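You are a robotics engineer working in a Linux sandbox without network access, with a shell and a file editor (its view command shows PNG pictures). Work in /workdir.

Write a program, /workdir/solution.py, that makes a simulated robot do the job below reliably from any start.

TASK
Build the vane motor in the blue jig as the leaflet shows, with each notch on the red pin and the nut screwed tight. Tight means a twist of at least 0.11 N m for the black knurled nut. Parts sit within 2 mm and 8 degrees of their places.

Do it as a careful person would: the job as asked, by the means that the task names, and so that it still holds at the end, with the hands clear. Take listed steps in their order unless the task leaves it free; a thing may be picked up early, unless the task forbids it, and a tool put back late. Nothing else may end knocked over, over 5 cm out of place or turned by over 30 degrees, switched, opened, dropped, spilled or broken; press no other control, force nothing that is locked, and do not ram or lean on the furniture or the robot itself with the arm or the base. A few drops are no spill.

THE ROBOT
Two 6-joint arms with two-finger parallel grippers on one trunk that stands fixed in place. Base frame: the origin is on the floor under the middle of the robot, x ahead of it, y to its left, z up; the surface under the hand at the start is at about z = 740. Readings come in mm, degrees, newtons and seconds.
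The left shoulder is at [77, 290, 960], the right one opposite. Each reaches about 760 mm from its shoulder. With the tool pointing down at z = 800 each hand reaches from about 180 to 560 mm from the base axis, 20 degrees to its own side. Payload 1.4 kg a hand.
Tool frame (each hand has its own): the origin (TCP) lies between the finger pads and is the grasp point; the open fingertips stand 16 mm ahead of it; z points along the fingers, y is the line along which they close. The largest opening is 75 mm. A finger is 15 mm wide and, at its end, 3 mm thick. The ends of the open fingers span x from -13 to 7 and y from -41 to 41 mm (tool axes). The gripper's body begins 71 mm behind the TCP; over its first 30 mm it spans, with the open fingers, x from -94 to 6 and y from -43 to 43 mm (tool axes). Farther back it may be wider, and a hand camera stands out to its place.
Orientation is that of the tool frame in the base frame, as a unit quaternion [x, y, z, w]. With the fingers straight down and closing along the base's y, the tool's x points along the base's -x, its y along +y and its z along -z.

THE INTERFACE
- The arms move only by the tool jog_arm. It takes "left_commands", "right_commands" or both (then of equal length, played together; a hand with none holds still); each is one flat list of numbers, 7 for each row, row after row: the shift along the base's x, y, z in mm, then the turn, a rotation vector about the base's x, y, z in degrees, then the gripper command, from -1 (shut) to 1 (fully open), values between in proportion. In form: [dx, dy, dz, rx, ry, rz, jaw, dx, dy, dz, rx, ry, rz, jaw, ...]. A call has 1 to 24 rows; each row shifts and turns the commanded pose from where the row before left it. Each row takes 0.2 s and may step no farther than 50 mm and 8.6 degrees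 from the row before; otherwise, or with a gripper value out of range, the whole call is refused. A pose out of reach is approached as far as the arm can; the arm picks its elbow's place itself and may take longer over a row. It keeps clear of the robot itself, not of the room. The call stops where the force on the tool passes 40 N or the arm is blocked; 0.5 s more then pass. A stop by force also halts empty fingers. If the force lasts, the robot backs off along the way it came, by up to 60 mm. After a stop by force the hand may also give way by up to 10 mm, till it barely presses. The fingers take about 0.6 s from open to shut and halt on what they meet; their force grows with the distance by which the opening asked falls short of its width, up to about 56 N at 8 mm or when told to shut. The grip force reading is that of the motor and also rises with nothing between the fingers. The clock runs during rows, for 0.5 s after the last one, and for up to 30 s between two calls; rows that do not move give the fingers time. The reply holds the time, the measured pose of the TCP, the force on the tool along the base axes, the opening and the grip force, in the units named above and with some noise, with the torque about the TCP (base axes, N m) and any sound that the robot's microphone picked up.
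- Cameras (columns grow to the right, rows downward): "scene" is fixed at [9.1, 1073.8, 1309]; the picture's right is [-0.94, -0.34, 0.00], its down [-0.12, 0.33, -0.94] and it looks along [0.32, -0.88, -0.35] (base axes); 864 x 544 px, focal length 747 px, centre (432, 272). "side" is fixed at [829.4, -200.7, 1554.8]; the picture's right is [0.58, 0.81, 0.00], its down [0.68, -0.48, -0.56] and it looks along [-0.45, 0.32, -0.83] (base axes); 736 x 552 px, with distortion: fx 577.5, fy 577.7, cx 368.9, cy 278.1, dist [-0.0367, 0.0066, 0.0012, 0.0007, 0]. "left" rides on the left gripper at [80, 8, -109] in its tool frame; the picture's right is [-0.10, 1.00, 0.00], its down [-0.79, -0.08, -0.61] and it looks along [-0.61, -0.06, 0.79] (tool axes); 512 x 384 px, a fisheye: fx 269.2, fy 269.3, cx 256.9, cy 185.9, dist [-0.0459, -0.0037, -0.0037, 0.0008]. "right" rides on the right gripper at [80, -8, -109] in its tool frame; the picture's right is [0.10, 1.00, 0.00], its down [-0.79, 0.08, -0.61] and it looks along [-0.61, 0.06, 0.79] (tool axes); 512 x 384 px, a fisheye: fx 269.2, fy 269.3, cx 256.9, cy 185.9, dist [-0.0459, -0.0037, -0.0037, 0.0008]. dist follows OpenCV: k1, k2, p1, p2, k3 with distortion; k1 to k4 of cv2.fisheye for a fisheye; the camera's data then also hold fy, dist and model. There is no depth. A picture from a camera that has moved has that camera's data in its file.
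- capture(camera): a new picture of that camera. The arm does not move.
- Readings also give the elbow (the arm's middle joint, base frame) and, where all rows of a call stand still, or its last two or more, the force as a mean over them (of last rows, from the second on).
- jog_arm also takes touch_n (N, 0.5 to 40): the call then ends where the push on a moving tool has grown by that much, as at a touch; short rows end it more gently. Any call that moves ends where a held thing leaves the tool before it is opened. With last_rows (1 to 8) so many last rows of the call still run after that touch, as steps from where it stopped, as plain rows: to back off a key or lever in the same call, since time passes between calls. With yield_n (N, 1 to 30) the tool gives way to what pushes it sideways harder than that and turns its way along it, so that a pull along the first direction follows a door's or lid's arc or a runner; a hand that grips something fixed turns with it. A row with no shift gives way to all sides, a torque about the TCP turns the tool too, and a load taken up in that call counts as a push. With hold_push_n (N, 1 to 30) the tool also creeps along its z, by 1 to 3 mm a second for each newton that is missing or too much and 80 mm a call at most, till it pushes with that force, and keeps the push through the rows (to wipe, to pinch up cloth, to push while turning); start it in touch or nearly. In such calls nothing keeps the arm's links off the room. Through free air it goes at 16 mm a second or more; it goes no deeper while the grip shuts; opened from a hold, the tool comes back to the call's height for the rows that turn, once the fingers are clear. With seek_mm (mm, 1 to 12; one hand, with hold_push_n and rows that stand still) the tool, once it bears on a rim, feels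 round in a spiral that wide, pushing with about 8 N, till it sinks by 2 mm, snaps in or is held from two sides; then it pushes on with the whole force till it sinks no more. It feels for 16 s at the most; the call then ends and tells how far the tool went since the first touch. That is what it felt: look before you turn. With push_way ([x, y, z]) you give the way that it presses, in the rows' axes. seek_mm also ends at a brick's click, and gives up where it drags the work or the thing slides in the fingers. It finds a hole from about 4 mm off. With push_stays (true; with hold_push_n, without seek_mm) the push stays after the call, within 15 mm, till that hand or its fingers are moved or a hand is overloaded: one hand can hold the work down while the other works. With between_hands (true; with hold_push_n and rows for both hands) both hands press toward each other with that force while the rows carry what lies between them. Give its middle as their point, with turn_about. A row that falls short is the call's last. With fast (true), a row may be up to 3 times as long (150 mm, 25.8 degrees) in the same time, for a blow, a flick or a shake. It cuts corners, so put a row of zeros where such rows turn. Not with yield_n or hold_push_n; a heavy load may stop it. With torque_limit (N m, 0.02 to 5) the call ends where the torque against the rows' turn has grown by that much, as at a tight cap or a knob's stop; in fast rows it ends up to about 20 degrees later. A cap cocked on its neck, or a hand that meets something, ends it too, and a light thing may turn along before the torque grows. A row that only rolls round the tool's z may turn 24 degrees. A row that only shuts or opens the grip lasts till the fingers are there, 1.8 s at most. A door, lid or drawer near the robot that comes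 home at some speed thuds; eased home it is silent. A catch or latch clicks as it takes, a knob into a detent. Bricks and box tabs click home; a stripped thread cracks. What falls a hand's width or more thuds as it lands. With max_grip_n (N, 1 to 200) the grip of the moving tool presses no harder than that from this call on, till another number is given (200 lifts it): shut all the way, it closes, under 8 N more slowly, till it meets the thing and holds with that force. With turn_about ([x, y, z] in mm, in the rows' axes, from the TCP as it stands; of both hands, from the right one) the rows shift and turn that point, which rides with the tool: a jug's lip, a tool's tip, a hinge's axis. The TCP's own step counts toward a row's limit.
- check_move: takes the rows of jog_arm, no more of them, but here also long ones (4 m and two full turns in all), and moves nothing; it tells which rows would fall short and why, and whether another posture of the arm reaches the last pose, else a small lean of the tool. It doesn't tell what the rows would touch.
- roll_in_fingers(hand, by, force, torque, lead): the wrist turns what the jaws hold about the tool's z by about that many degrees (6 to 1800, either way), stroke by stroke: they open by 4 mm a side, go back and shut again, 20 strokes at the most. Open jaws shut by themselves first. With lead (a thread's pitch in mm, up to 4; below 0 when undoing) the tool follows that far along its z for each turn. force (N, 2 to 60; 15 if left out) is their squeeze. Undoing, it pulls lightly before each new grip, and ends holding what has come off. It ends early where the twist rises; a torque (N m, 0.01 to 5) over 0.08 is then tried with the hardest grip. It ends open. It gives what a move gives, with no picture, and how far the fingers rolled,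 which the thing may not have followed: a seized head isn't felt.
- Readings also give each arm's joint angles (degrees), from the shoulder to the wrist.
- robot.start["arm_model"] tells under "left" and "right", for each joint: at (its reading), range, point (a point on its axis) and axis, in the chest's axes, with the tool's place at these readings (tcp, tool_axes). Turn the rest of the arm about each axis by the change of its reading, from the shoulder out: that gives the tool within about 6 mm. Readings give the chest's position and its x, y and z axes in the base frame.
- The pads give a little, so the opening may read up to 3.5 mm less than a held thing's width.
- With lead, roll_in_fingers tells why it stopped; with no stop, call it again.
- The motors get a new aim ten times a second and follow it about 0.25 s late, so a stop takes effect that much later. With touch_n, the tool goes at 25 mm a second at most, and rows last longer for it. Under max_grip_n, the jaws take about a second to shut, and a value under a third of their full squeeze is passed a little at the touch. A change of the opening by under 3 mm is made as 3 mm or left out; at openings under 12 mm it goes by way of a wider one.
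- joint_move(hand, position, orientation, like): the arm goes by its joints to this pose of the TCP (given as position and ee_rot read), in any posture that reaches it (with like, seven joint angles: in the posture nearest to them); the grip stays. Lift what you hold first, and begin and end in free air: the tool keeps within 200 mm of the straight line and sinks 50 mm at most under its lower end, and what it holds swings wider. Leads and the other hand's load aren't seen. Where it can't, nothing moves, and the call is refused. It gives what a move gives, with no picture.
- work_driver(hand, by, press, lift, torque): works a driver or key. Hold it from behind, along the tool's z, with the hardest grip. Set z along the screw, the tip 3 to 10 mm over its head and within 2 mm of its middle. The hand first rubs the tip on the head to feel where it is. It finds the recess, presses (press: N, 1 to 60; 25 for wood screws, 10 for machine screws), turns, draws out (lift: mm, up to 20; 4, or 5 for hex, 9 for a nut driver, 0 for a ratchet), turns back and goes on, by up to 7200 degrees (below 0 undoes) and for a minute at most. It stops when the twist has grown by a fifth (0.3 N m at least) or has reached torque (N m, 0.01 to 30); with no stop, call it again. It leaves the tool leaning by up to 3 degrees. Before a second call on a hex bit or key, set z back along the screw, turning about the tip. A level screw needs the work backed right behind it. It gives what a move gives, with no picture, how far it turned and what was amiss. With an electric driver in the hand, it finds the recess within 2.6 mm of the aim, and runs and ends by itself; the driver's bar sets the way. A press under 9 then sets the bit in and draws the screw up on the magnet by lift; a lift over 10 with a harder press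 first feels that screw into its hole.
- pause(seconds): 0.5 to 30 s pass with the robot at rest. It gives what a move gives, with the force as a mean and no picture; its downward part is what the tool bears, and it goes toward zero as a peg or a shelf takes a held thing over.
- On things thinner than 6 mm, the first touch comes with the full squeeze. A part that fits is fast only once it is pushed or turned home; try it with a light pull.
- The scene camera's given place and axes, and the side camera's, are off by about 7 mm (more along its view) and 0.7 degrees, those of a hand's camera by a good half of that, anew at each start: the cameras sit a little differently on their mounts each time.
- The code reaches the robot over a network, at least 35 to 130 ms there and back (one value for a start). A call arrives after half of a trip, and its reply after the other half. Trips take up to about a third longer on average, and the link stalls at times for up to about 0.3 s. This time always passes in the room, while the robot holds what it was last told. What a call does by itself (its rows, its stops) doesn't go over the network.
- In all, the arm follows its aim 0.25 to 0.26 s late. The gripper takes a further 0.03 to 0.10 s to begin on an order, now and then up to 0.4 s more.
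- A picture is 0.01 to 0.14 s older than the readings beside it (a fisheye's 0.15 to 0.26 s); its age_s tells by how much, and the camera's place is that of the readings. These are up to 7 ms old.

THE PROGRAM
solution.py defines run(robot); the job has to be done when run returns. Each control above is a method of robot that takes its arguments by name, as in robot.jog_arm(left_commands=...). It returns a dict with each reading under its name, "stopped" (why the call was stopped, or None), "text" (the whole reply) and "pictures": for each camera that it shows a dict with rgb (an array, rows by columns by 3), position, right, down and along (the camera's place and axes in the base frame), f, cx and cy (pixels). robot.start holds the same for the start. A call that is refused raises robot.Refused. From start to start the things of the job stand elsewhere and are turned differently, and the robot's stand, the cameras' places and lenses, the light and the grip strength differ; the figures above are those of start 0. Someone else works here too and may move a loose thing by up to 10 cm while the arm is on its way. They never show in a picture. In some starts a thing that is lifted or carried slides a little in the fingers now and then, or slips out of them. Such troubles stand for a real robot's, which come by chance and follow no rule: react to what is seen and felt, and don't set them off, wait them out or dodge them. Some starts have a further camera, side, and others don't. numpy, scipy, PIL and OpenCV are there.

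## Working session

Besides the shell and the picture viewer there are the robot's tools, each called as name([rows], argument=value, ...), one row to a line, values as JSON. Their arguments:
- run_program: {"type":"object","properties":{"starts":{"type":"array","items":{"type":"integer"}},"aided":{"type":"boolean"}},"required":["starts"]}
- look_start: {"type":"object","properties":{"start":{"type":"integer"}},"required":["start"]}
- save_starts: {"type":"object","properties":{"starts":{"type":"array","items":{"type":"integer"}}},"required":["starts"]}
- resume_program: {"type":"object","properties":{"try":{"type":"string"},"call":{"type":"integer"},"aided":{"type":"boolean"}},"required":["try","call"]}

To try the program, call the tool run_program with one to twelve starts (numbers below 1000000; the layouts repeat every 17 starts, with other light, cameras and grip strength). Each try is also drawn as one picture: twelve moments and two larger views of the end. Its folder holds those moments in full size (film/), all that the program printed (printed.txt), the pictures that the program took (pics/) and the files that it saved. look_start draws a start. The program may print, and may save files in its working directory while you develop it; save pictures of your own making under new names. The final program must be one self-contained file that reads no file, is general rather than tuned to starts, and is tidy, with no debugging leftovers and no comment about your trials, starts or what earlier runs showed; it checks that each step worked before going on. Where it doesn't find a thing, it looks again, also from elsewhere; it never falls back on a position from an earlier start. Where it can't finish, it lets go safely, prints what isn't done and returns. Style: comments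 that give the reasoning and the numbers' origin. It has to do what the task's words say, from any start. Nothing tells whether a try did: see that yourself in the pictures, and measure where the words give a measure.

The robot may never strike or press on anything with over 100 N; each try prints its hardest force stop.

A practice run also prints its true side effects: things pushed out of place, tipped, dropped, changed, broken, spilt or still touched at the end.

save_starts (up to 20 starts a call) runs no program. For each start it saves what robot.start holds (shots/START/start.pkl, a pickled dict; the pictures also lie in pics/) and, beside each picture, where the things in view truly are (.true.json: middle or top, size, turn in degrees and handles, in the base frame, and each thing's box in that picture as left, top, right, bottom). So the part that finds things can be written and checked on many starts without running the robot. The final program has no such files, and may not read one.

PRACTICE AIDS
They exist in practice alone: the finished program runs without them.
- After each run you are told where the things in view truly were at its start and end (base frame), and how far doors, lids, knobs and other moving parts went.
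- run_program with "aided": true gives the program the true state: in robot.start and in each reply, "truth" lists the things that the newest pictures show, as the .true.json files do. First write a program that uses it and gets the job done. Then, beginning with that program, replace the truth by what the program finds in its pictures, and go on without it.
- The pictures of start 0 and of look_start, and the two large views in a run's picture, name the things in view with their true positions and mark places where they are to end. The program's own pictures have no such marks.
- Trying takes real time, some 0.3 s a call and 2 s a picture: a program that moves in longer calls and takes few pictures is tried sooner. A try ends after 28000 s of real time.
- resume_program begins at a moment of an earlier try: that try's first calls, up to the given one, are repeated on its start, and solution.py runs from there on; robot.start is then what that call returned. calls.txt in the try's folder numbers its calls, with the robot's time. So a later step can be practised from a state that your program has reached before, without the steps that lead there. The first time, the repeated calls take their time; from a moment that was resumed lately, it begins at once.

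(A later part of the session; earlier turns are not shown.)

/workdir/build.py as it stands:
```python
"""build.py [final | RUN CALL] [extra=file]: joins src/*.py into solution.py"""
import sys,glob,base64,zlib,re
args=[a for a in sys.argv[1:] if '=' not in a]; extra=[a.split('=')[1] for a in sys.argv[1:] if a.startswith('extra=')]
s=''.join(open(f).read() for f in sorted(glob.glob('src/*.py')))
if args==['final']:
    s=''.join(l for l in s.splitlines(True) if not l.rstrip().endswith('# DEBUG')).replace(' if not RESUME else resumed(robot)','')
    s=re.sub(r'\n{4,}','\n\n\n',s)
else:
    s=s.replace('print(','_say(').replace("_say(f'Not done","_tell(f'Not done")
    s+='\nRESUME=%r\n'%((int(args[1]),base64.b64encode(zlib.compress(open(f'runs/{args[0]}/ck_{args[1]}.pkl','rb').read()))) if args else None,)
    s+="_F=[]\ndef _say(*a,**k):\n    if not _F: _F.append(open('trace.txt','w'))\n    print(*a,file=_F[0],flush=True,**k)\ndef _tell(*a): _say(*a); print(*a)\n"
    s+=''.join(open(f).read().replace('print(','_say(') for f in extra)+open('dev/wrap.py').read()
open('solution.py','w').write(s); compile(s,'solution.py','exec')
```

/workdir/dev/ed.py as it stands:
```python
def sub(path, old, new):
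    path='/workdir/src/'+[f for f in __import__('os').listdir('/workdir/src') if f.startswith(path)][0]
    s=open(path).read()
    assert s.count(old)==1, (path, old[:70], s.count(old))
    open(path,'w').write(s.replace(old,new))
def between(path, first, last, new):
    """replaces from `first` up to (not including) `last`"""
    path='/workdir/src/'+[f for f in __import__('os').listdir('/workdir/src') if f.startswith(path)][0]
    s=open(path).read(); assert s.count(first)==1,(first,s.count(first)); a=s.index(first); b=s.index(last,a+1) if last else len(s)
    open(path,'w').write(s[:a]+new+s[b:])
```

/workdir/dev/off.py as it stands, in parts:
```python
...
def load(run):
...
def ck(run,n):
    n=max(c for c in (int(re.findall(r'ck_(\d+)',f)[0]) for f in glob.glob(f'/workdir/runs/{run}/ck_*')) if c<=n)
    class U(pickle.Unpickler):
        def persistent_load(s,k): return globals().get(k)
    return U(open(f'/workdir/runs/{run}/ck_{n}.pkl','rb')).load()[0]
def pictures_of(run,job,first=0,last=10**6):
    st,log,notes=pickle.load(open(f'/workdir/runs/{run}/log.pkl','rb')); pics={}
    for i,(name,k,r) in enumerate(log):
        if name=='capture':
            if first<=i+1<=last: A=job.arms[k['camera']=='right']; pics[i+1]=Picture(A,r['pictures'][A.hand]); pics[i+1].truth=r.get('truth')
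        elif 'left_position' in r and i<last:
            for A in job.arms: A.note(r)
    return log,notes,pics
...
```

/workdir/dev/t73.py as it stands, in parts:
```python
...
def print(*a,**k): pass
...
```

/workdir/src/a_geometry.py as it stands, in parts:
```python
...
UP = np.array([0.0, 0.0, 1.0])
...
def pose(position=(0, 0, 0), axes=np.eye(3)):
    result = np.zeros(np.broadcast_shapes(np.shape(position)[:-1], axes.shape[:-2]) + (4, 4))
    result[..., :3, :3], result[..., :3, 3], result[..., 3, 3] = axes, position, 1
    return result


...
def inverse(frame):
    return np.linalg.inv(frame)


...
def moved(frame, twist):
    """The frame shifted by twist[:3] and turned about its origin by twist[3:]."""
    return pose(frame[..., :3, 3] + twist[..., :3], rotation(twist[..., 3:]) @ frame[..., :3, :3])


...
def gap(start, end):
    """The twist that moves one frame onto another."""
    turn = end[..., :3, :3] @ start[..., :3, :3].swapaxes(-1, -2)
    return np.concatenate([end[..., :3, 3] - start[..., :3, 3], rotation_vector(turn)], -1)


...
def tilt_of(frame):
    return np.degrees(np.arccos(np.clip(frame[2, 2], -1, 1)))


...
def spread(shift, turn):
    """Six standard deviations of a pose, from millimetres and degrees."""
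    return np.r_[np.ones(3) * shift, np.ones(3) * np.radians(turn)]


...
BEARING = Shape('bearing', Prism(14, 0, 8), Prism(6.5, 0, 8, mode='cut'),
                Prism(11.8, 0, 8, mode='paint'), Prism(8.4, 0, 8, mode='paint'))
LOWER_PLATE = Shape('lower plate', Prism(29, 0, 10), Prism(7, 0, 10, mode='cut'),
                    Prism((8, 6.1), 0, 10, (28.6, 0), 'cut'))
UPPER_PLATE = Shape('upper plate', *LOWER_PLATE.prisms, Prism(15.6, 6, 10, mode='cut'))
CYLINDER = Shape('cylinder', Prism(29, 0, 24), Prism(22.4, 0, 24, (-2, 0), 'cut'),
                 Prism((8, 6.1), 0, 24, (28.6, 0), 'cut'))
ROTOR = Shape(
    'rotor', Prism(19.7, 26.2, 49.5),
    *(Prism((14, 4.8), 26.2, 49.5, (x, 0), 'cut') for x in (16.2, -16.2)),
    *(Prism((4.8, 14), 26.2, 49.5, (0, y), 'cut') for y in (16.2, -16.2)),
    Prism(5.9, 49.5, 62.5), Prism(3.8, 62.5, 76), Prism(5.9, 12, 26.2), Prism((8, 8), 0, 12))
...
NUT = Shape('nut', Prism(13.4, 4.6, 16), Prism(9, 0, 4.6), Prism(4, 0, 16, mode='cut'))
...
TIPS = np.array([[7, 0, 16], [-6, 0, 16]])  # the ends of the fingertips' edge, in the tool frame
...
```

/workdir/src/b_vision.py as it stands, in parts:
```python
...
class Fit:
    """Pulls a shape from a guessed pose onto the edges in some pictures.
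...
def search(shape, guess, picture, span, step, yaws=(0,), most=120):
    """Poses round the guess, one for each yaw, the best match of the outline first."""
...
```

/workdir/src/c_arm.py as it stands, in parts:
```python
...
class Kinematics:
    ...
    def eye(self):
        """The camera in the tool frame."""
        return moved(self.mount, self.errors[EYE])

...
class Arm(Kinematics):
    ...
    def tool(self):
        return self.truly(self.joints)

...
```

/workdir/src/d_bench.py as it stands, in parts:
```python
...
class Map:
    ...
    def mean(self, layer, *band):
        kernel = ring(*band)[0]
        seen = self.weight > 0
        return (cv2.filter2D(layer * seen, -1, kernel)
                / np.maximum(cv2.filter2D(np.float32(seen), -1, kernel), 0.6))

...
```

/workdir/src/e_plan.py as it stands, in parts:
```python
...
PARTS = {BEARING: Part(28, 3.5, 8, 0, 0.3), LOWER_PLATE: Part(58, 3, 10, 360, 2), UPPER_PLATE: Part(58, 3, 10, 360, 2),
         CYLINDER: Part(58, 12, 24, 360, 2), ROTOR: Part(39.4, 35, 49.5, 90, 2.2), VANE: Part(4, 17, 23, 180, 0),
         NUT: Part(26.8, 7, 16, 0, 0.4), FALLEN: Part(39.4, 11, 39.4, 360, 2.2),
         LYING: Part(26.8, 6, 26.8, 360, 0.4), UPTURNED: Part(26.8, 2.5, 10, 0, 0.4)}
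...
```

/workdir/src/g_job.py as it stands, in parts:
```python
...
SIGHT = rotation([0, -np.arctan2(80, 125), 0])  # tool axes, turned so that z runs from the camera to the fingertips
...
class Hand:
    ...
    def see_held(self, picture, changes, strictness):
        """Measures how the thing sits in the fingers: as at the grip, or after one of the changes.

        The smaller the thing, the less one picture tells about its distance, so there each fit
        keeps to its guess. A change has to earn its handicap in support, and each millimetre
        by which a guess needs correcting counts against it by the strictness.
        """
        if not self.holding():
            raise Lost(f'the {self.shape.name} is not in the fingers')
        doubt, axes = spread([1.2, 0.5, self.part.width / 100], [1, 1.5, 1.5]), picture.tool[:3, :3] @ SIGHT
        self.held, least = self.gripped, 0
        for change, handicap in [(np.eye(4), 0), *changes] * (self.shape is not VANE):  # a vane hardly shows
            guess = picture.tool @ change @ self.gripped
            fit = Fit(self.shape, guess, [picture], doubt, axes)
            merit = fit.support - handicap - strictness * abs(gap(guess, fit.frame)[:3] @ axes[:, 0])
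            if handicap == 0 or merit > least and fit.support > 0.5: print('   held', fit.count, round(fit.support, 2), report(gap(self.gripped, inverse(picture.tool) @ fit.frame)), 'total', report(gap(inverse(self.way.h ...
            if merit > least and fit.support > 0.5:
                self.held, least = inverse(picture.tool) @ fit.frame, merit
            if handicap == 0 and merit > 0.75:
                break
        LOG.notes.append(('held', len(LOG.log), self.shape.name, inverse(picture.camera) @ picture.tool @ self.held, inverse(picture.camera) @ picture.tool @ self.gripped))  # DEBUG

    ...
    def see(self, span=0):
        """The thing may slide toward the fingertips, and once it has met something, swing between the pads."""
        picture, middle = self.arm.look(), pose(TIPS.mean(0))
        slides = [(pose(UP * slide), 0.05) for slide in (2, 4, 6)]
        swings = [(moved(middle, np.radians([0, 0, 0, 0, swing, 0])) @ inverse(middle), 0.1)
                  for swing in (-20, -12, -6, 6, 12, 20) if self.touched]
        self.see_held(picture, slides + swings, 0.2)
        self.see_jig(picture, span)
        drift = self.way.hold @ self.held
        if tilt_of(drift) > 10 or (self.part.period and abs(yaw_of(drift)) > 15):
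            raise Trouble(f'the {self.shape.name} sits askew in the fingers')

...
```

```bash
cd /workdir && cat > dev/t74.py <<'EOF'
exec(open('/workdir/dev/off.py').read())
import collections
S=collections.Counter()
for d in sorted(glob.glob('/workdir/runs/03[024]_*')):
    st,log,notes=pickle.load(open(d+'/log.pkl','rb'))
    for n,k,r in log:
        for l in r.get('text','').split('\n'):
            if re.search('sound|microph|thud|click|crack',l): S[(d[-12:],l[:90])]+=1
    for n in notes:
        if n[0]=='held':
            a=np.degrees(np.linalg.norm(gap(n[3],n[4])[3:]))
            h=log[n[1]-1][1]['camera']; j=n[1]-1
            while log[j][0]=='capture': j-=1
            p=np.array(log[j][2][h+'_position']); tr=[t for t in log[n[1]-1][2].get('truth',[]) if n[2].split()[-1] in t['name']]
            t=min(tr,key=lambda t:np.linalg.norm(p-t['centre']-[0,0,15])) if tr else None
            tilt=t and min(t['tilt'],180-t['tilt'])
            if a>4 or (tilt or 0)>4 and tilt<40: print(d[-12:],n[1],n[2],round(a,1),'true tilt',tilt)
print(S)
EOF
python3 dev/t74.py
```

```text
030_start169 91 lower plate 16.0 true tilt 21
030_start169 93 lower plate 0.8 true tilt 22
030_start169 95 lower plate 0.2 true tilt 24
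030_start169 97 lower plate 0.4 true tilt 25
030_start169 102 lower plate 0.7 true tilt 25
030_start169 104 lower plate 5.5 true tilt 25
030_start169 106 lower plate 0.7 true tilt 25
030_start169 108 lower plate 5.7 true tilt 25
030_start169 110 lower plate 5.7 true tilt 25
030_start169 112 lower plate 5.6 true tilt 25
030_start169 114 lower plate 4.8 true tilt 25
030_start169 116 lower plate 0.4 true tilt 25
030_start169 118 lower plate 0.4 true tilt 25
030_start169 120 lower plate 5.8 true tilt 25
030_start169 122 lower plate 5.9 true tilt 25
030_start169 124 lower plate 5.6 true tilt 25
030_start169 126 lower plate 6.2 true tilt 25
030_start169 128 lower plate 0.5 true tilt 25
030_start169 130 lower plate 0.2 true tilt 25
030_start169 132 lower plate 5.8 true tilt 25
030_start169 135 lower plate 0.3 true tilt 31
030_start169 137 lower plate 0.4 true tilt 30
030_start169 139 lower plate 1.0 true tilt 30
030_start169 141 lower plate 0.6 true tilt 29
030_start169 220 vane 6.1 true tilt 0
030_start169 222 vane 12.1 true tilt 0
030_start169 226 vane 6.0 true tilt 0
030_start169 244 vane 12.1 true tilt 0
030_start169 246 vane 11.9 true tilt 1
030_start169 263 vane 12.0 true tilt 2
030_start170 162 vane 12.0 true tilt 1
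030_start170 233 vane 12.0 true tilt 0
030_start170 243 vane 11.9 true tilt 1
030_start175 154 vane 12.0 true tilt 0
030_start175 176 vane 12.0 true tilt 0
030_start175 178 vane 6.0 true tilt 1
030_start175 196 vane 6.0 true tilt 1
030_start177 170 vane 11.9 true tilt 1
030_start178 168 vane 6.0 true tilt 0
030_start178 170 vane 6.0 true tilt 0
030_start178 329 nut 6.7 true tilt 0
030_start178 331 nut 1.2 true tilt 7
030_start178 334 nut 0.4 true tilt 6
030_start180 69 bearing 4.6 true tilt 2
030_start180 133 lower plate 7.5 true tilt 4
030_start180 150 lower plate 2.6 true tilt 5
030_start180 342 vane 12.0 true tilt 0
030_start180 347 vane 12.2 true tilt 1
030_start180 351 vane 12.1 true tilt 1
030_start180 476 nut 5.0 true tilt 1
030_start191 138 vane 6.0 true tilt 0
030_start191 154 vane 12.1 true tilt 1
030_start191 175 vane 6.0 true tilt 1
032_start201 54 bearing 6.4 true tilt 3
032_start201 57 bearing 6.4 true tilt 4
032_start201 59 bearing 11.9 true tilt 3
032_start201 79 bearing 4.7 true tilt 0
032_start203 276 nut 5.3 true tilt 1
032_start204 444 nut 19.5 true tilt 1
032_start204 468 nut 5.0 true tilt 1
032_start204 499 nut 11.3 true tilt 1
032_start204 556 nut 6.3 true tilt 1
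032_start204 559 nut 6.1 true tilt 6
032_start204 561 nut 0.9 true tilt 6
032_start204 568 nut 7.1 true tilt 0
032_start204 571 nut 7.0 true tilt 6
032_start204 573 nut 7.6 true tilt 3
032_start204 575 nut 12.8 true tilt 2
032_start204 598 nut 4.8 true tilt 2
032_start204 623 nut 10.6 true tilt 1
032_start204 626 nut 10.8 true tilt 9
032_start204 628 nut 0.5 true tilt 9
032_start204 631 nut 10.7 true tilt 2
032_start204 634 nut 10.9 true tilt 9
032_start204 636 nut 10.9 true tilt 8
032_start204 638 nut 6.5 true tilt 6
032_start204 641 nut 11.8 true tilt 2
032_start207 62 bearing 5.1 true tilt 1
034_start212 244 bearing 1.4 true tilt 5
034_start214 66 bearing 2.1 true tilt 5
034_start214 71 bearing 2.7 true tilt 5
034_start214 73 bearing 2.9 true tilt 6
034_start214 368 nut 11.8 true tilt 1
034_start220 122 cylinder 11.4 true tilt 12
Counter({('030_start178', 'heard: thud'): 1})
```

```bash
cd /workdir && cat > dev/t75.py <<'EOF'
exec(open('/workdir/dev/off.py').read())
import builtins
out=[]
for d in sorted(glob.glob('/workdir/runs/'+sys.argv[1])):
    run=d.split('/')[-1]
    if run=='032_start204': continue
    if not glob.glob(d+'/ck_*'): continue
    job=ck(run,10**6); log,notes,pics=pictures_of(run,job); prev=None; n_seen=0
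    for n in notes:
        if n[0]!='held' or n[2]=='vane': continue
        touched=any(m[0]=='peck' and n[1]-4<=m[1]<n[1] for m in notes)
        if not touched or n[1] not in pics: continue
        p=pics[n[1]]; shape={s.name:s for s in (BEARING,LOWER_PLATE,UPPER_PLATE,CYLINDER,ROTOR,NUT)}[n[2]]
        tr=[t for t in p.truth or [] if n[2].split()[-1] in t['name']]
        if not tr: continue
        t=min(tr,key=lambda t:np.linalg.norm(p.tool[:3,3]-t['centre']-[0,0,15])); tilt=min(t['tilt'],180-t['tilt'])
        gripped=inverse(p.tool)@p.camera@n[4]; middle=pose(TIPS.mean(0))
        ch=[(np.eye(4),0,0)]+[(pose(UP*s),0.05,0) for s in (2,4,6)]+[(moved(middle,np.radians([0,0,0,0,s,0]))@inverse(middle),0.1,s) for s in (-20,-12,-6,6,12,20)]
        doubt,axes=spread([1.2,0.5,PARTS[shape].width/100],[1,1.5,1.5]),p.tool[:3,:3]@SIGHT
        rows=[]
        for c,h,s in ch:
            g=p.tool@c@gripped; f=Fit(shape,g,[p],doubt,axes)
            rows.append((f.support,f.count,h,abs(gap(g,f.frame)[:3]@axes[:,0]),s,tilt_of(f.frame)))
            if h==0 and f.support-0.2*rows[0][3]>0.75: break
        out.append((run,n[1],n[2],tilt,rows))
pickle.dump(out,open(sys.argv[2],'wb')); print(len(out))
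EOF
export OMP_NUM_THREADS=1 OPENBLAS_NUM_THREADS=1; (timeout 560 python3 dev/t75.py "034_*" /tmp/h1.pkl > /tmp/a.txt 2>&1 &  timeout 560 python3 dev/t75.py "03[02]_*" /tmp/h2.pkl > /tmp/b.txt 2>&1; wait); tail -3 /tmp/a.txt /tmp/b.txt
cat > dev/t76.py <<'EOF'
import pickle,numpy as np
D=pickle.load(open('/tmp/h1.pkl','rb'))+pickle.load(open('/tmp/h2.pkl','rb'))
def pick(rows,norm,hs):
    best=(0,rows[0])
    for r in rows:
        s,c,h,m,sw,t=r
        if sw: h=hs
        share=s*(min(1,(c+5)/(rows[0][1]+5)) if norm else 1)
        merit=share-h-0.2*m
        if merit>best[0] and s>0.5: best=(merit,r)
    return best[1]
for norm,hs in ((0,.1),(1,.1),(0,.2),(1,.15),(1,.2)):
    bad=[(d[0][-7:],d[1],d[2],d[3],round(pick(d[4],norm,hs)[5]),pick(d[4],norm,hs)[4]) for d in D if d[3]<20 and abs(pick(d[4],norm,hs)[5]-d[3])>3]
    print(norm,hs,len(D),len(bad),bad)
EOF
python3 dev/t76.py
```

```text
bash: 12369 Killed                     timeout 560 python3 dev/t75.py "03[02]_*" /tmp/h2.pkl > /tmp/b.txt 2>&1
tail: option used in invalid context -- 3
Traceback (most recent call last):
  File "/workdir/dev/t76.py", line 2, in <module>
    D=pickle.load(open('/tmp/h1.pkl','rb'))+pickle.load(open('/tmp/h2.pkl','rb'))
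                                                        ~~~~^^^^^^^^^^^^^^^^^^^^
FileNotFoundError: [Errno 2] No such file or directory: '/tmp/h2.pkl'
```

```bash
cd /workdir && free -m | head -2; cat /tmp/a.txt; export OMP_NUM_THREADS=1 OPENBLAS_NUM_THREADS=1; sed -i 's/^    job=ck(run,10\*\*6);/    pics=log=notes=None; job=ck(run,10**6);/' dev/t75.py; timeout 560 python3 dev/t75.py "03[02]_*" /tmp/h2.pkl; python3 dev/t76.py
```

```text
               total        used        free      shared  buff/cache   available
Mem:            3984         365        3022          13         822        3618
83
167
0 0.1 250 7 [('tart214', 71, 'bearing', 5, 1, 0), ('tart214', 73, 'bearing', 6, 2, 0), ('tart214', 78, 'bearing', 4, 1, 0), ('tart220', 59, 'bearing', 4, 0, 0), ('tart180', 150, 'lower plate', 5, 2, 0), ('tart201', 54, 'bearing', 3, 7, 6), ('tart201', 79, 'bearing', 0, 4, 6)]
1 0.1 250 6 [('tart214', 71, 'bearing', 5, 1, 0), ('tart214', 73, 'bearing', 6, 2, 0), ('tart214', 78, 'bearing', 4, 1, 0), ('tart220', 59, 'bearing', 4, 0, 0), ('tart180', 150, 'lower plate', 5, 2, 0), ('tart201', 79, 'bearing', 0, 4, 6)]
0 0.2 250 6 [('tart214', 71, 'bearing', 5, 1, 0), ('tart214', 73, 'bearing', 6, 2, 0), ('tart214', 78, 'bearing', 4, 1, 0), ('tart220', 59, 'bearing', 4, 0, 0), ('tart180', 150, 'lower plate', 5, 2, 0), ('tart201', 79, 'bearing', 0, 4, 6)]
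1 0.15 250 5 [('tart214', 71, 'bearing', 5, 1, 0), ('tart214', 73, 'bearing', 6, 2, 0), ('tart214', 78, 'bearing', 4, 1, 0), ('tart220', 59, 'bearing', 4, 0, 0), ('tart180', 150, 'lower plate', 5, 2, 0)]
1 0.2 250 5 [('tart214', 71, 'bearing', 5, 1, 0), ('tart214', 73, 'bearing', 6, 2, 0), ('tart214', 78, 'bearing', 4, 1, 0), ('tart220', 59, 'bearing', 4, 0, 0), ('tart180', 150, 'lower plate', 5, 2, 0)]
```

```bash
cd /workdir && python3 - <<'EOF'
exec(open('dev/ed.py').read())
sub('g',"""        self.held, least = self.gripped, 0
""","""        self.held, least, samples = self.gripped, 0, 0
""")
sub('g',"""            merit = fit.support - handicap - strictness""","""            samples = samples or fit.count + 5  # a guess gains nothing by hiding the edges that speak against it
            merit = min(fit.support, fit.found.sum() / samples) - handicap - strictness""")
sub('g',"@ inverse(middle), 0.1)","@ inverse(middle), 0.15)")
EOF
grep -n "samples" src/g_job.py; python3 build.py
```

```text
133:        self.held, least, samples = self.gripped, 0, 0
137:            samples = samples or fit.count + 5  # a guess gains nothing by hiding the edges that speak against it
138:            merit = min(fit.support, fit.found.sum() / samples) - handicap - strictness * abs(gap(guess, fit.frame)[:3] @ axes[:, 0])
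```

run_program(starts=[224,225,226,227,228,229,230,231,232,233,234,238], aided=true)

```text
start 224: the program ran to its end; ended at 901 s after 455 calls; force stops 0; side effects: none; picture: runs/035_start224/film.png
truly, at the start (base frame, mm): ball bearing middle [430.0, -280.0, 744.0], turned 125.0 degrees; bronze end plate middle [443.0, 111.0, 745.0], turned -68.0 degrees; ball bearing middle [545.0, 40.0, 744.0], turned -153.0 degrees; bronze end plate middle [527.0, 127.0, 745.0], turned -89.0 degrees; dark motor cylinder middle [376.0, -5.0, 752.0], turned -25.0 degrees; slotted rotor middle [296.0, -176.0, 778.0], turned -91.0 degrees; fibre vane middle [454.0, -170.0, 755.0], turned -88.0 degrees; fibre vane middle [420.0, -171.0, 755.0], turned -88.0 degrees; fibre vane middle [386.0, -172.0, 755.0], turned -88.0 degrees; fibre vane middle [352.0, -174.0, 755.0], turned -88.0 degrees; black knurled nut middle [272.0, -35.0, 748.0], turned 94.0 degrees; blue tray middle [370.0, 472.0, 771.0], turned -90.0 degrees; nylon parts holder middle [432.0, -171.0, 756.0], turned 92.0 degrees; wooden bar holder middle [553.0, 472.0, 768.0], turned -90.0 degrees; fine P400 sanding disc middle [540.0, 273.0, 761.0], turned 115.0 degrees; yellow-taped bundle middle [135.0, -580.0, 758.0], turned -179.0 degrees
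truly, at the end (base frame, mm): ball bearing middle [450.0, 0.0, 765.0], turned -144.0 degrees; bronze end plate middle [450.0, 0.0, 769.0], turned -90.0 degrees; ball bearing middle [450.0, 0.0, 807.0], turned -28.0 degrees; bronze end plate middle [450.0, 0.0, 803.0], turned -90.0 degrees; dark motor cylinder middle [451.0, 0.0, 786.0], turned -90.0 degrees; slotted rotor middle [450.0, 0.0, 786.0], turned -94.0 degrees; fibre vane middle [465.0, -1.0, 785.0], turned 176.0 degrees; fibre vane middle [449.0, -18.0, 785.0], turned -94.0 degrees; fibre vane middle [435.0, 1.0, 785.0], turned 176.0 degrees; fibre vane middle [451.0, 15.0, 785.0], turned -94.0 degrees; black knurled nut middle [450.0, 0.0, 819.0], turned -179.0 degrees; blue tray middle [370.0, 472.0, 771.0], turned -90.0 degrees; nylon parts holder middle [432.0, -171.0, 756.0], turned 92.0 degrees; yellow-taped bundle middle [135.0, -580.0, 758.0], turned -179.0 degrees; fine P400 sanding disc middle [540.0, 273.0, 761.0], turned 115.0 degrees; red-taped bundle middle [65.0, -580.0, 758.0], turned -180.0 degrees
calls 455 cpu 117

start 225: the program ran to its end; ended at 1426 s after 641 calls; force stops 0; side effects: none; picture: runs/035_start225/film.png
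truly, at the start (base frame, mm): ball bearing middle [433.0, 141.0, 744.0], turned -159.0 degrees; bronze end plate middle [339.0, 217.0, 745.0], turned -75.0 degrees; ball bearing middle [319.0, -101.0, 744.0], turned 79.0 degrees; bronze end plate middle [438.0, 221.0, 745.0], turned -95.0 degrees; dark motor cylinder middle [193.0, 15.0, 752.0], turned -112.0 degrees; slotted rotor middle [246.0, 108.0, 778.0], turned -23.0 degrees; fibre vane middle [369.0, -33.0, 755.0], turned -97.0 degrees; fibre vane middle [335.0, -29.0, 755.0], turned -97.0 degrees; fibre vane middle [301.0, -24.0, 755.0], turned -97.0 degrees; fibre vane middle [267.0, -20.0, 755.0], turned -97.0 degrees; black knurled nut middle [256.0, -117.0, 748.0], turned -57.0 degrees; nylon parts holder middle [347.0, -30.0, 756.0], turned 83.0 degrees; fine P400 sanding disc middle [440.0, 373.0, 761.0], turned 115.0 degrees; leaflet middle [597.0, 3.0, 873.0], turned -91.0 degrees; medium P240 sanding disc middle [585.0, 369.0, 761.0], turned 95.0 degrees
truly, at the end (base frame, mm): ball bearing middle [350.0, 100.0, 765.0], turned -164.0 degrees; bronze end plate middle [350.0, 100.0, 769.0], turned -91.0 degrees; ball bearing middle [350.0, 100.0, 807.0], turned 173.0 degrees; bronze end plate middle [350.0, 100.0, 803.0], turned -91.0 degrees; dark motor cylinder middle [349.0, 100.0, 786.0], turned -90.0 degrees; slotted rotor middle [350.0, 100.0, 786.0], turned -4.0 degrees; fibre vane middle [334.0, 101.0, 785.0], turned -4.0 degrees; fibre vane middle [351.0, 115.0, 785.0], turned -94.0 degrees; fibre vane middle [365.0, 99.0, 785.0], turned -4.0 degrees; fibre vane middle [349.0, 85.0, 785.0], turned -94.0 degrees; black knurled nut middle [350.0, 100.0, 819.0], turned 30.0 degrees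; fine P400 sanding disc middle [440.0, 373.0, 761.0], turned 115.0 degrees; blue tray middle [270.0, 572.0, 771.0], turned -90.0 degrees; yellow-taped bundle middle [35.0, -480.0, 758.0], turned -179.0 degrees; wooden bar holder middle [453.0, 572.0, 768.0], turned -90.0 degrees; medium P240 sanding disc middle [585.0, 369.0, 761.0], turned 95.0 degrees
calls 640 cpu 352

start 226: the program ran to its end; ended at 867 s after 410 calls; force stops 0; side effects: none; picture: runs/035_start226/film.png
truly, at the start (base frame, mm): ball bearing middle [287.0, -116.0, 744.0], turned -13.0 degrees; bronze end plate middle [238.0, 113.0, 745.0], turned -105.0 degrees; ball bearing middle [279.0, -53.0, 744.0], turned 36.0 degrees; bronze end plate middle [324.0, 98.0, 745.0], turned 91.0 degrees; dark motor cylinder middle [466.0, 198.0, 752.0], turned 36.0 degrees; slotted rotor middle [460.0, -118.0, 778.0], turned -125.0 degrees; fibre vane middle [454.0, -11.0, 755.0], turned -76.0 degrees; fibre vane middle [421.0, -20.0, 755.0], turned -76.0 degrees; fibre vane middle [389.0, -28.0, 755.0], turned -76.0 degrees; fibre vane middle [356.0, -36.0, 755.0], turned -76.0 degrees; black knurled nut middle [421.0, -213.0, 748.0], turned -34.0 degrees; nylon parts holder middle [433.0, -17.0, 756.0], turned 104.0 degrees; leaflet middle [651.0, -18.0, 873.0], turned -89.0 degrees; fine P400 sanding disc middle [490.0, 373.0, 761.0], turned 115.0 degrees; yellow-taped bundle middle [85.0, -480.0, 758.0], turned -179.0 degrees
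truly, at the end (base frame, mm): ball bearing middle [400.0, 100.0, 807.0], turned 86.0 degrees; bronze end plate middle [400.0, 100.0, 769.0], turned -90.0 degrees; ball bearing middle [400.0, 100.0, 765.0], turned 128.0 degrees; bronze end plate middle [400.0, 100.0, 803.0], turned -88.0 degrees; dark motor cylinder middle [400.0, 100.0, 786.0], turned -90.0 degrees; slotted rotor middle [400.0, 100.0, 786.0], turned -94.0 degrees; fibre vane middle [383.0, 102.0, 785.0], turned -4.0 degrees; fibre vane middle [415.0, 99.0, 785.0], turned -3.0 degrees; fibre vane middle [399.0, 85.0, 785.0], turned -95.0 degrees; fibre vane middle [401.0, 115.0, 785.0], turned 86.0 degrees; black knurled nut middle [400.0, 100.0, 819.0], turned 53.0 degrees; yellow-taped bundle middle [85.0, -480.0, 758.0], turned -179.0 degrees; fine P400 sanding disc middle [490.0, 373.0, 761.0], turned 115.0 degrees; blue tray middle [320.0, 572.0, 771.0], turned -90.0 degrees; red-taped bundle middle [15.0, -480.0, 758.0], turned -180.0 degrees; wooden bar holder middle [503.0, 572.0, 768.0], turned -90.0 degrees
calls 410 cpu 127

start 227: the program ran to its end; ended at 884 s after 448 calls; force stops 0; side effects: none; picture: runs/035_start227/film.png
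truly, at the start (base frame, mm): ball bearing middle [396.0, -180.0, 744.0], turned -59.0 degrees; bronze end plate middle [478.0, 164.0, 745.0], turned -105.0 degrees; ball bearing middle [591.0, 11.0, 744.0], turned -156.0 degrees; bronze end plate middle [591.0, 98.0, 745.0], turned 57.0 degrees; dark motor cylinder middle [308.0, 115.0, 752.0], turned 87.0 degrees; slotted rotor middle [486.0, -214.0, 778.0], turned -144.0 degrees; fibre vane middle [458.0, -73.0, 755.0], turned -96.0 degrees; fibre vane middle [424.0, -69.0, 755.0], turned -96.0 degrees; fibre vane middle [390.0, -65.0, 755.0], turned -96.0 degrees; fibre vane middle [357.0, -62.0, 755.0], turned -96.0 degrees; black knurled nut middle [422.0, 96.0, 748.0], turned 16.0 degrees; yellow-taped bundle middle [185.0, -530.0, 758.0], turned -179.0 degrees; red-taped bundle middle [115.0, -530.0, 758.0], turned -180.0 degrees; blue-taped bundle middle [45.0, -530.0, 758.0], turned 179.0 degrees; nylon parts holder middle [436.0, -71.0, 756.0], turned 84.0 degrees; fine P400 sanding disc middle [590.0, 323.0, 761.0], turned 115.0 degrees
truly, at the end (base frame, mm): ball bearing middle [500.0, 50.0, 765.0], turned -118.0 degrees; bronze end plate middle [500.0, 50.0, 769.0], turned -91.0 degrees; ball bearing middle [500.0, 50.0, 807.0], turned -65.0 degrees; bronze end plate middle [500.0, 50.0, 803.0], turned -89.0 degrees; dark motor cylinder middle [500.0, 50.0, 786.0], turned -89.0 degrees; slotted rotor middle [500.0, 50.0, 786.0], turned -94.0 degrees; fibre vane middle [483.0, 52.0, 785.0], turned 176.0 degrees; fibre vane middle [514.0, 49.0, 785.0], turned -4.0 degrees; fibre vane middle [499.0, 35.0, 785.0], turned -94.0 degrees; fibre vane middle [501.0, 65.0, 785.0], turned 86.0 degrees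; black knurled nut middle [500.0, 50.0, 819.0], turned -120.0 degrees; yellow-taped bundle middle [185.0, -530.0, 758.0], turned -179.0 degrees; red-taped bundle middle [115.0, -530.0, 758.0], turned -180.0 degrees; blue tray middle [420.0, 522.0, 771.0], turned -90.0 degrees; blue-taped bundle middle [45.0, -530.0, 758.0], turned 179.0 degrees; fine P400 sanding disc middle [590.0, 323.0, 761.0], turned 115.0 degrees
calls 448 cpu 132

start 228: the program ran to its end; ended at 814 s after 392 calls; force stops 0; side effects: none; picture: runs/035_start228/film.png
truly, at the start (base frame, mm): ball bearing middle [543.0, 148.0, 744.0], turned -94.0 degrees; bronze end plate middle [439.0, 205.0, 745.0], turned -78.0 degrees; ball bearing middle [372.0, 25.0, 744.0], turned -138.0 degrees; bronze end plate middle [540.0, 63.0, 745.0], turned 125.0 degrees; dark motor cylinder middle [273.0, 35.0, 752.0], turned -19.0 degrees; slotted rotor middle [362.0, 47.0, 778.0], turned 123.0 degrees; fibre vane middle [477.0, -74.0, 755.0], turned -102.0 degrees; fibre vane middle [444.0, -67.0, 755.0], turned -102.0 degrees; fibre vane middle [411.0, -60.0, 755.0], turned -102.0 degrees; fibre vane middle [377.0, -53.0, 755.0], turned -102.0 degrees; black knurled nut middle [387.0, -198.0, 748.0], turned 153.0 degrees; blue tray middle [370.0, 572.0, 771.0], turned -90.0 degrees; nylon parts holder middle [456.0, -70.0, 756.0], turned 78.0 degrees; fine P400 sanding disc middle [540.0, 373.0, 761.0], turned 115.0 degrees; wooden bar holder middle [553.0, 572.0, 768.0], turned -90.0 degrees; yellow-taped bundle middle [135.0, -480.0, 758.0], turned -179.0 degrees
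truly, at the end (base frame, mm): ball bearing middle [450.0, 100.0, 765.0], turned -100.0 degrees; bronze end plate middle [450.0, 100.0, 769.0], turned -90.0 degrees; ball bearing middle [450.0, 100.0, 807.0], turned -49.0 degrees; bronze end plate middle [450.0, 100.0, 803.0], turned -90.0 degrees; dark motor cylinder middle [451.0, 100.0, 786.0], turned -90.0 degrees; slotted rotor middle [450.0, 100.0, 786.0], turned 176.0 degrees; fibre vane middle [449.0, 84.0, 785.0], turned -93.0 degrees; fibre vane middle [435.0, 102.0, 785.0], turned 177.0 degrees; fibre vane middle [464.0, 99.0, 785.0], turned -4.0 degrees; fibre vane middle [451.0, 116.0, 785.0], turned 87.0 degrees; black knurled nut middle [450.0, 100.0, 819.0], turned -121.0 degrees; yellow-taped bundle middle [135.0, -480.0, 758.0], turned -179.0 degrees; red-taped bundle middle [65.0, -480.0, 758.0], turned -180.0 degrees; blue tray middle [370.0, 572.0, 771.0], turned -90.0 degrees; fine P400 sanding disc middle [540.0, 373.0, 761.0], turned 115.0 degrees; nylon parts holder middle [453.0, -69.0, 756.0], turned 78.0 degrees
calls 392 cpu 125

start 229: the program ran to its end; ended at 802 s after 385 calls; force stops 0; side effects: none; picture: runs/035_start229/film.png
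truly, at the start (base frame, mm): ball bearing middle [529.0, -197.0, 744.0], turned 69.0 degrees; bronze end plate middle [341.0, 217.0, 745.0], turned -70.0 degrees; ball bearing middle [411.0, 204.0, 744.0], turned -179.0 degrees; bronze end plate middle [493.0, 234.0, 745.0], turned 22.0 degrees; dark motor cylinder middle [537.0, 84.0, 752.0], turned 71.0 degrees; slotted rotor middle [319.0, 99.0, 778.0], turned 39.0 degrees; fibre vane middle [502.0, -41.0, 755.0], turned -106.0 degrees; fibre vane middle [469.0, -32.0, 755.0], turned -106.0 degrees; fibre vane middle [436.0, -23.0, 755.0], turned -106.0 degrees; fibre vane middle [403.0, -13.0, 755.0], turned -106.0 degrees; black knurled nut middle [307.0, -111.0, 748.0], turned 176.0 degrees; nylon parts holder middle [480.0, -35.0, 756.0], turned 74.0 degrees; fine P400 sanding disc middle [540.0, 373.0, 761.0], turned 115.0 degrees; leaflet middle [694.0, 56.0, 873.0], turned -90.0 degrees; yellow-taped bundle middle [135.0, -480.0, 758.0], turned -179.0 degrees
truly, at the end (base frame, mm): ball bearing middle [450.0, 100.0, 807.0], turned 158.0 degrees; bronze end plate middle [450.0, 100.0, 769.0], turned -90.0 degrees; ball bearing middle [450.0, 100.0, 765.0], turned 32.0 degrees; bronze end plate middle [450.0, 100.0, 803.0], turned -90.0 degrees; dark motor cylinder middle [450.0, 100.0, 786.0], turned -90.0 degrees; slotted rotor middle [450.0, 100.0, 786.0], turned 86.0 degrees; fibre vane middle [433.0, 102.0, 785.0], turned 176.0 degrees; fibre vane middle [466.0, 99.0, 785.0], turned 176.0 degrees; fibre vane middle [449.0, 86.0, 785.0], turned 86.0 degrees; fibre vane middle [451.0, 115.0, 785.0], turned 86.0 degrees; black knurled nut middle [450.0, 100.0, 819.0], turned -98.0 degrees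; yellow-taped bundle middle [135.0, -480.0, 758.0], turned -179.0 degrees; red-taped bundle middle [65.0, -480.0, 758.0], turned -180.0 degrees; blue tray middle [370.0, 572.0, 771.0], turned -90.0 degrees; fine P400 sanding disc middle [540.0, 373.0, 761.0], turned 115.0 degrees; wooden bar holder middle [553.0, 572.0, 768.0], turned -90.0 degrees
calls 385 cpu 115

start 230: the program ran to its end; ended at 221 s after 91 calls; force stops 0; side effects: none; picture: runs/035_start230/film.png
truly, at the start (base frame, mm): ball bearing middle [298.0, -234.0, 744.0], turned 157.0 degrees; bronze end plate middle [258.0, 215.0, 745.0], turned -97.0 degrees; ball bearing middle [207.0, -13.0, 744.0], turned 155.0 degrees; bronze end plate middle [436.0, 67.0, 745.0], turned 48.0 degrees; dark motor cylinder middle [233.0, 128.0, 752.0], turned 156.0 degrees; slotted rotor middle [228.0, -102.0, 778.0], turned -169.0 degrees; fibre vane middle [392.0, -29.0, 755.0], turned -91.0 degrees; fibre vane middle [358.0, -29.0, 755.0], turned -91.0 degrees; fibre vane middle [324.0, -28.0, 755.0], turned -91.0 degrees; fibre vane middle [290.0, -27.0, 755.0], turned -91.0 degrees; black knurled nut middle [233.0, 52.0, 748.0], turned 56.0 degrees; nylon parts holder middle [370.0, -29.0, 756.0], turned 89.0 degrees; leaflet middle [599.0, 42.0, 873.0], turned -89.0 degrees; fine P400 sanding disc middle [440.0, 373.0, 761.0], turned 115.0 degrees
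truly, at the end (base frame, mm): ball bearing middle [350.0, 100.0, 765.0], turned -113.0 degrees; bronze end plate middle [350.0, 100.0, 769.0], turned -90.0 degrees; ball bearing middle [207.0, -13.0, 744.0], turned 155.0 degrees; bronze end plate middle [436.0, 67.0, 745.0], turned 48.0 degrees; dark motor cylinder middle [233.0, 128.0, 752.0], turned 156.0 degrees; slotted rotor middle [201.0, -166.0, 760.0], turned 157.0 degrees; fibre vane middle [392.0, -29.0, 755.0], turned -91.0 degrees; fibre vane middle [358.0, -29.0, 755.0], turned -91.0 degrees; fibre vane middle [324.0, -28.0, 755.0], turned -91.0 degrees; fibre vane middle [290.0, -27.0, 755.0], turned -91.0 degrees; black knurled nut middle [233.0, 52.0, 748.0], turned 56.0 degrees; fine P400 sanding disc middle [440.0, 373.0, 761.0], turned 115.0 degrees; blue tray middle [270.0, 572.0, 771.0], turned -90.0 degrees; yellow-taped bundle middle [35.0, -480.0, 758.0], turned -179.0 degrees; wooden bar holder middle [453.0, 572.0, 768.0], turned -90.0 degrees; medium P240 sanding disc middle [585.0, 369.0, 761.0], turned 95.0 degrees
Not done: fit the rotor, fit the cylinder, fit the vane, fit the vane, fit the vane, fit the vane, fit the upper plate, fit the bearing, fit the nut, tighten the nut. Stopped because no arm can bring the rotor to the jig.
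calls 91 cpu 88

start 231: the program ran to its end; ended at 1162 s after 619 calls; force stops 0; side effects: none; picture: runs/035_start231/film.png
truly, at the start (base frame, mm): ball bearing middle [366.0, -233.0, 744.0], turned 49.0 degrees; bronze end plate middle [357.0, 114.0, 745.0], turned -83.0 degrees; ball bearing middle [585.0, -80.0, 744.0], turned -138.0 degrees; bronze end plate middle [562.0, 148.0, 745.0], turned 40.0 degrees; dark motor cylinder middle [421.0, -5.0, 752.0], turned -96.0 degrees; slotted rotor middle [561.0, -187.0, 778.0], turned -176.0 degrees; fibre vane middle [442.0, -122.0, 755.0], turned -81.0 degrees; fibre vane middle [408.0, -127.0, 755.0], turned -81.0 degrees; fibre vane middle [375.0, -133.0, 755.0], turned -81.0 degrees; fibre vane middle [341.0, -138.0, 755.0], turned -81.0 degrees; black knurled nut middle [312.0, -35.0, 748.0], turned -88.0 degrees; nylon parts holder middle [420.0, -125.0, 756.0], turned 99.0 degrees; fine P400 sanding disc middle [590.0, 273.0, 761.0], turned 115.0 degrees
truly, at the end (base frame, mm): ball bearing middle [500.0, 0.0, 765.0], turned 11.0 degrees; bronze end plate middle [500.0, 0.0, 769.0], turned -90.0 degrees; ball bearing middle [500.0, 0.0, 807.0], turned -158.0 degrees; bronze end plate middle [500.0, 0.0, 803.0], turned -90.0 degrees; dark motor cylinder middle [500.0, 0.0, 786.0], turned -89.0 degrees; slotted rotor middle [500.0, 0.0, 786.0], turned -94.0 degrees; fibre vane middle [515.0, -1.0, 785.0], turned 176.0 degrees; fibre vane middle [483.0, 1.0, 785.0], turned -3.0 degrees; fibre vane middle [499.0, -15.0, 785.0], turned 86.0 degrees; fibre vane middle [501.0, 16.0, 785.0], turned -93.0 degrees; black knurled nut middle [500.0, 0.0, 819.0], turned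 20.0 degrees; blue tray middle [420.0, 472.0, 771.0], turned -90.0 degrees; yellow-taped bundle middle [185.0, -580.0, 758.0], turned -179.0 degrees; red-taped bundle middle [115.0, -580.0, 758.0], turned -180.0 degrees; nylon parts holder middle [419.0, -125.0, 756.0], turned 99.0 degrees; blue-taped bundle middle [45.0, -580.0, 758.0], turned 179.0 degrees
calls 619 cpu 145

start 232: the program ran to its end; ended at 1211 s after 627 calls; force stops 0; side effects: none; picture: runs/035_start232/film.png
truly, at the start (base frame, mm): ball bearing middle [539.0, 68.0, 744.0], turned -131.0 degrees; bronze end plate middle [403.0, 97.0, 745.0], turned -92.0 degrees; ball bearing middle [510.0, -241.0, 744.0], turned 85.0 degrees; bronze end plate middle [496.0, 135.0, 745.0], turned 96.0 degrees; dark motor cylinder middle [311.0, -25.0, 752.0], turned -40.0 degrees; slotted rotor middle [351.0, -216.0, 778.0], turned 86.0 degrees; fibre vane middle [411.0, -136.0, 755.0], turned -92.0 degrees; fibre vane middle [377.0, -134.0, 755.0], turned -92.0 degrees; fibre vane middle [343.0, -133.0, 755.0], turned -92.0 degrees; fibre vane middle [309.0, -131.0, 755.0], turned -92.0 degrees; black knurled nut middle [297.0, 62.0, 748.0], turned -173.0 degrees; blue tray middle [370.0, 472.0, 771.0], turned -90.0 degrees; nylon parts holder middle [389.0, -135.0, 756.0], turned 88.0 degrees; wooden bar holder middle [553.0, 472.0, 768.0], turned -90.0 degrees; fine P400 sanding disc middle [540.0, 273.0, 761.0], turned 115.0 degrees; leaflet middle [701.0, -42.0, 873.0], turned -89.0 degrees
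truly, at the end (base frame, mm): ball bearing middle [529.0, 42.0, 744.0], turned -143.0 degrees; bronze end plate middle [450.0, 0.0, 769.0], turned -90.0 degrees; ball bearing middle [450.0, 0.0, 765.0], turned 173.0 degrees; bronze end plate middle [523.0, 83.0, 749.0], turned 63.0 degrees; dark motor cylinder middle [451.0, 0.0, 786.0], turned -86.0 degrees; slotted rotor middle [450.0, 0.0, 786.0], turned 178.0 degrees; fibre vane middle [464.0, 0.0, 785.0], turned 179.0 degrees; fibre vane middle [434.0, 1.0, 785.0], turned -2.0 degrees; fibre vane middle [450.0, 14.0, 785.0], turned -91.0 degrees; fibre vane middle [449.0, -14.0, 785.0], turned -91.0 degrees; black knurled nut middle [297.0, 62.0, 748.0], turned -173.0 degrees; blue tray middle [370.0, 472.0, 771.0], turned -90.0 degrees; nylon parts holder middle [387.0, -134.0, 756.0], turned 87.0 degrees; yellow-taped bundle middle [135.0, -580.0, 758.0], turned -179.0 degrees; fine P400 sanding disc middle [540.0, 273.0, 761.0], turned 115.0 degrees; red-taped bundle middle [65.0, -580.0, 758.0], turned -180.0 degrees
Not done: fit the upper plate, fit the bearing, fit the nut, tighten the nut. Stopped because the upper plate is not where it was.
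calls 627 cpu 258

start 233: the program ran to its end; ended at 1078 s after 598 calls; force stops 0; side effects: none; picture: runs/035_start233/film.png
truly, at the start (base frame, mm): ball bearing middle [390.0, 91.0, 744.0], turned 92.0 degrees; bronze end plate middle [449.0, 272.0, 745.0], turned -91.0 degrees; ball bearing middle [396.0, -88.0, 744.0], turned -131.0 degrees; bronze end plate middle [444.0, 162.0, 745.0], turned 116.0 degrees; dark motor cylinder middle [628.0, 179.0, 752.0], turned 109.0 degrees; slotted rotor middle [485.0, -170.0, 778.0], turned -29.0 degrees; fibre vane middle [493.0, 14.0, 755.0], turned -85.0 degrees; fibre vane middle [459.0, 11.0, 755.0], turned -85.0 degrees; fibre vane middle [425.0, 8.0, 755.0], turned -85.0 degrees; fibre vane middle [391.0, 5.0, 755.0], turned -85.0 degrees; black knurled nut middle [639.0, 29.0, 748.0], turned 23.0 degrees; nylon parts holder middle [471.0, 12.0, 756.0], turned 95.0 degrees; yellow-taped bundle middle [235.0, -430.0, 758.0], turned -179.0 degrees; red-taped bundle middle [165.0, -430.0, 758.0], turned -180.0 degrees
truly, at the end (base frame, mm): ball bearing middle [550.0, 150.0, 765.0], turned -177.0 degrees; bronze end plate middle [550.0, 150.0, 769.0], turned -90.0 degrees; ball bearing middle [550.0, 150.0, 807.0], turned 123.0 degrees; bronze end plate middle [550.0, 150.0, 803.0], turned -89.0 degrees; dark motor cylinder middle [550.0, 150.0, 786.0], turned -90.0 degrees; slotted rotor middle [550.0, 150.0, 786.0], turned -4.0 degrees; fibre vane middle [565.0, 149.0, 785.0], turned -4.0 degrees; fibre vane middle [549.0, 135.0, 785.0], turned -94.0 degrees; fibre vane middle [533.0, 151.0, 785.0], turned -4.0 degrees; fibre vane middle [551.0, 166.0, 785.0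], turned 85.0 degrees; black knurled nut middle [550.0, 150.0, 819.0], turned 108.0 degrees; yellow-taped bundle middle [235.0, -430.0, 758.0], turned -179.0 degrees; red-taped bundle middle [165.0, -430.0, 758.0], turned -180.0 degrees; blue-taped bundle middle [95.0, -430.0, 758.0], turned 179.0 degrees; brown tube carton left top flap middle [-50.0, -447.0, 748.0], turned to 0.0 degrees (shut 90.0, open 0.0); blue tray middle [470.0, 622.0, 771.0], turned -90.0 degrees
truly, parts that move: brown tube carton left wall turns from 90 (shut) to 0 (open) degrees: 2 at the start, 2 to 2 on the way, 2 at the end; brown tube carton left top flap turns from 90 (shut) to 0 (open) degrees: 0 at the start, 0 to 0 on the way, 0 at the end
calls 598 cpu 134

start 234: the program ran to its end; ended at 743 s after 365 calls; force stops 0; side effects: none; picture: runs/035_start234/film.png
truly, at the start (base frame, mm): ball bearing middle [284.0, 2.0, 744.0], turned 87.0 degrees; bronze end plate middle [397.0, 245.0, 745.0], turned -79.0 degrees; ball bearing middle [527.0, 96.0, 744.0], turned -107.0 degrees; bronze end plate middle [540.0, 275.0, 745.0], turned -90.0 degrees; dark motor cylinder middle [331.0, 142.0, 752.0], turned 61.0 degrees; slotted rotor middle [501.0, 274.0, 778.0], turned 125.0 degrees; fibre vane middle [456.0, 31.0, 755.0], turned -89.0 degrees; fibre vane middle [422.0, 31.0, 755.0], turned -89.0 degrees; fibre vane middle [388.0, 31.0, 755.0], turned -89.0 degrees; fibre vane middle [354.0, 30.0, 755.0], turned -89.0 degrees; black knurled nut middle [538.0, 151.0, 748.0], turned -71.0 degrees; yellow-taped bundle middle [135.0, -430.0, 758.0], turned -179.0 degrees; fine P400 sanding disc middle [540.0, 423.0, 761.0], turned 115.0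 degrees; red-taped bundle middle [65.0, -430.0, 758.0], turned -180.0 degrees; nylon parts holder middle [434.0, 31.0, 756.0], turned 91.0 degrees; blue-taped bundle middle [-5.0, -430.0, 758.0], turned 179.0 degrees
truly, at the end (base frame, mm): ball bearing middle [450.0, 150.0, 765.0], turned 178.0 degrees; bronze end plate middle [450.0, 149.0, 769.0], turned -90.0 degrees; ball bearing middle [450.0, 150.0, 807.0], turned -14.0 degrees; bronze end plate middle [450.0, 150.0, 803.0], turned -89.0 degrees; dark motor cylinder middle [449.0, 150.0, 786.0], turned -90.0 degrees; slotted rotor middle [450.0, 150.0, 786.0], turned 176.0 degrees; fibre vane middle [433.0, 151.0, 785.0], turned -4.0 degrees; fibre vane middle [465.0, 149.0, 785.0], turned -3.0 degrees; fibre vane middle [449.0, 135.0, 785.0], turned -93.0 degrees; fibre vane middle [451.0, 165.0, 785.0], turned 85.0 degrees; black knurled nut middle [450.0, 150.0, 819.0], turned 15.0 degrees; yellow-taped bundle middle [135.0, -430.0, 758.0], turned -179.0 degrees; red-taped bundle middle [65.0, -430.0, 758.0], turned -180.0 degrees; blue-taped bundle middle [-5.0, -430.0, 758.0], turned 179.0 degrees; fine P400 sanding disc middle [540.0, 423.0, 761.0], turned 115.0 degrees; blue tray middle [370.0, 622.0, 771.0], turned -90.0 degrees
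calls 365 cpu 116

start 238: the program ran to its end; ended at 992 s after 496 calls; force stops 0; side effects: none; picture: runs/035_start238/film.png
truly, at the start (base frame, mm): ball bearing middle [503.0, -141.0, 744.0], turned -51.0 degrees; bronze end plate middle [451.0, 224.0, 745.0], turned -91.0 degrees; ball bearing middle [331.0, -7.0, 744.0], turned 112.0 degrees; bronze end plate middle [552.0, 177.0, 745.0], turned -141.0 degrees; dark motor cylinder middle [399.0, 75.0, 752.0], turned 69.0 degrees; slotted rotor middle [322.0, 137.0, 778.0], turned -178.0 degrees; fibre vane middle [543.0, -56.0, 755.0], turned -102.0 degrees; fibre vane middle [510.0, -49.0, 755.0], turned -102.0 degrees; fibre vane middle [477.0, -42.0, 755.0], turned -102.0 degrees; fibre vane middle [443.0, -35.0, 755.0], turned -102.0 degrees; black knurled nut middle [581.0, -177.0, 748.0], turned 7.0 degrees; blue tray middle [420.0, 572.0, 771.0], turned -90.0 degrees; nylon parts holder middle [522.0, -52.0, 756.0], turned 78.0 degrees; fine P400 sanding disc middle [590.0, 373.0, 761.0], turned 115.0 degrees; wooden bar holder middle [603.0, 572.0, 768.0], turned -90.0 degrees; yellow-taped bundle middle [185.0, -480.0, 758.0], turned -179.0 degrees
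truly, at the end (base frame, mm): ball bearing middle [500.0, 100.0, 807.0], turned 38.0 degrees; bronze end plate middle [500.0, 100.0, 769.0], turned -91.0 degrees; ball bearing middle [500.0, 100.0, 765.0], turned -157.0 degrees; bronze end plate middle [500.0, 100.0, 803.0], turned -90.0 degrees; dark motor cylinder middle [501.0, 100.0, 786.0], turned -90.0 degrees; slotted rotor middle [500.0, 100.0, 786.0], turned -94.0 degrees; fibre vane middle [498.0, 83.0, 785.0], turned -93.0 degrees; fibre vane middle [484.0, 102.0, 785.0], turned 176.0 degrees; fibre vane middle [501.0, 115.0, 785.0], turned -94.0 degrees; fibre vane middle [515.0, 99.0, 785.0], turned -4.0 degrees; black knurled nut middle [500.0, 100.0, 819.0], turned 92.0 degrees; yellow-taped bundle middle [185.0, -480.0, 758.0], turned -179.0 degrees; red-taped bundle middle [115.0, -480.0, 758.0], turned -180.0 degrees; blue-taped bundle middle [45.0, -480.0, 758.0], turned 179.0 degrees; blue tray middle [420.0, 572.0, 771.0], turned -90.0 degrees; fine P400 sanding disc middle [590.0, 373.0, 761.0], turned 115.0 degrees
calls 496 cpu 209
```

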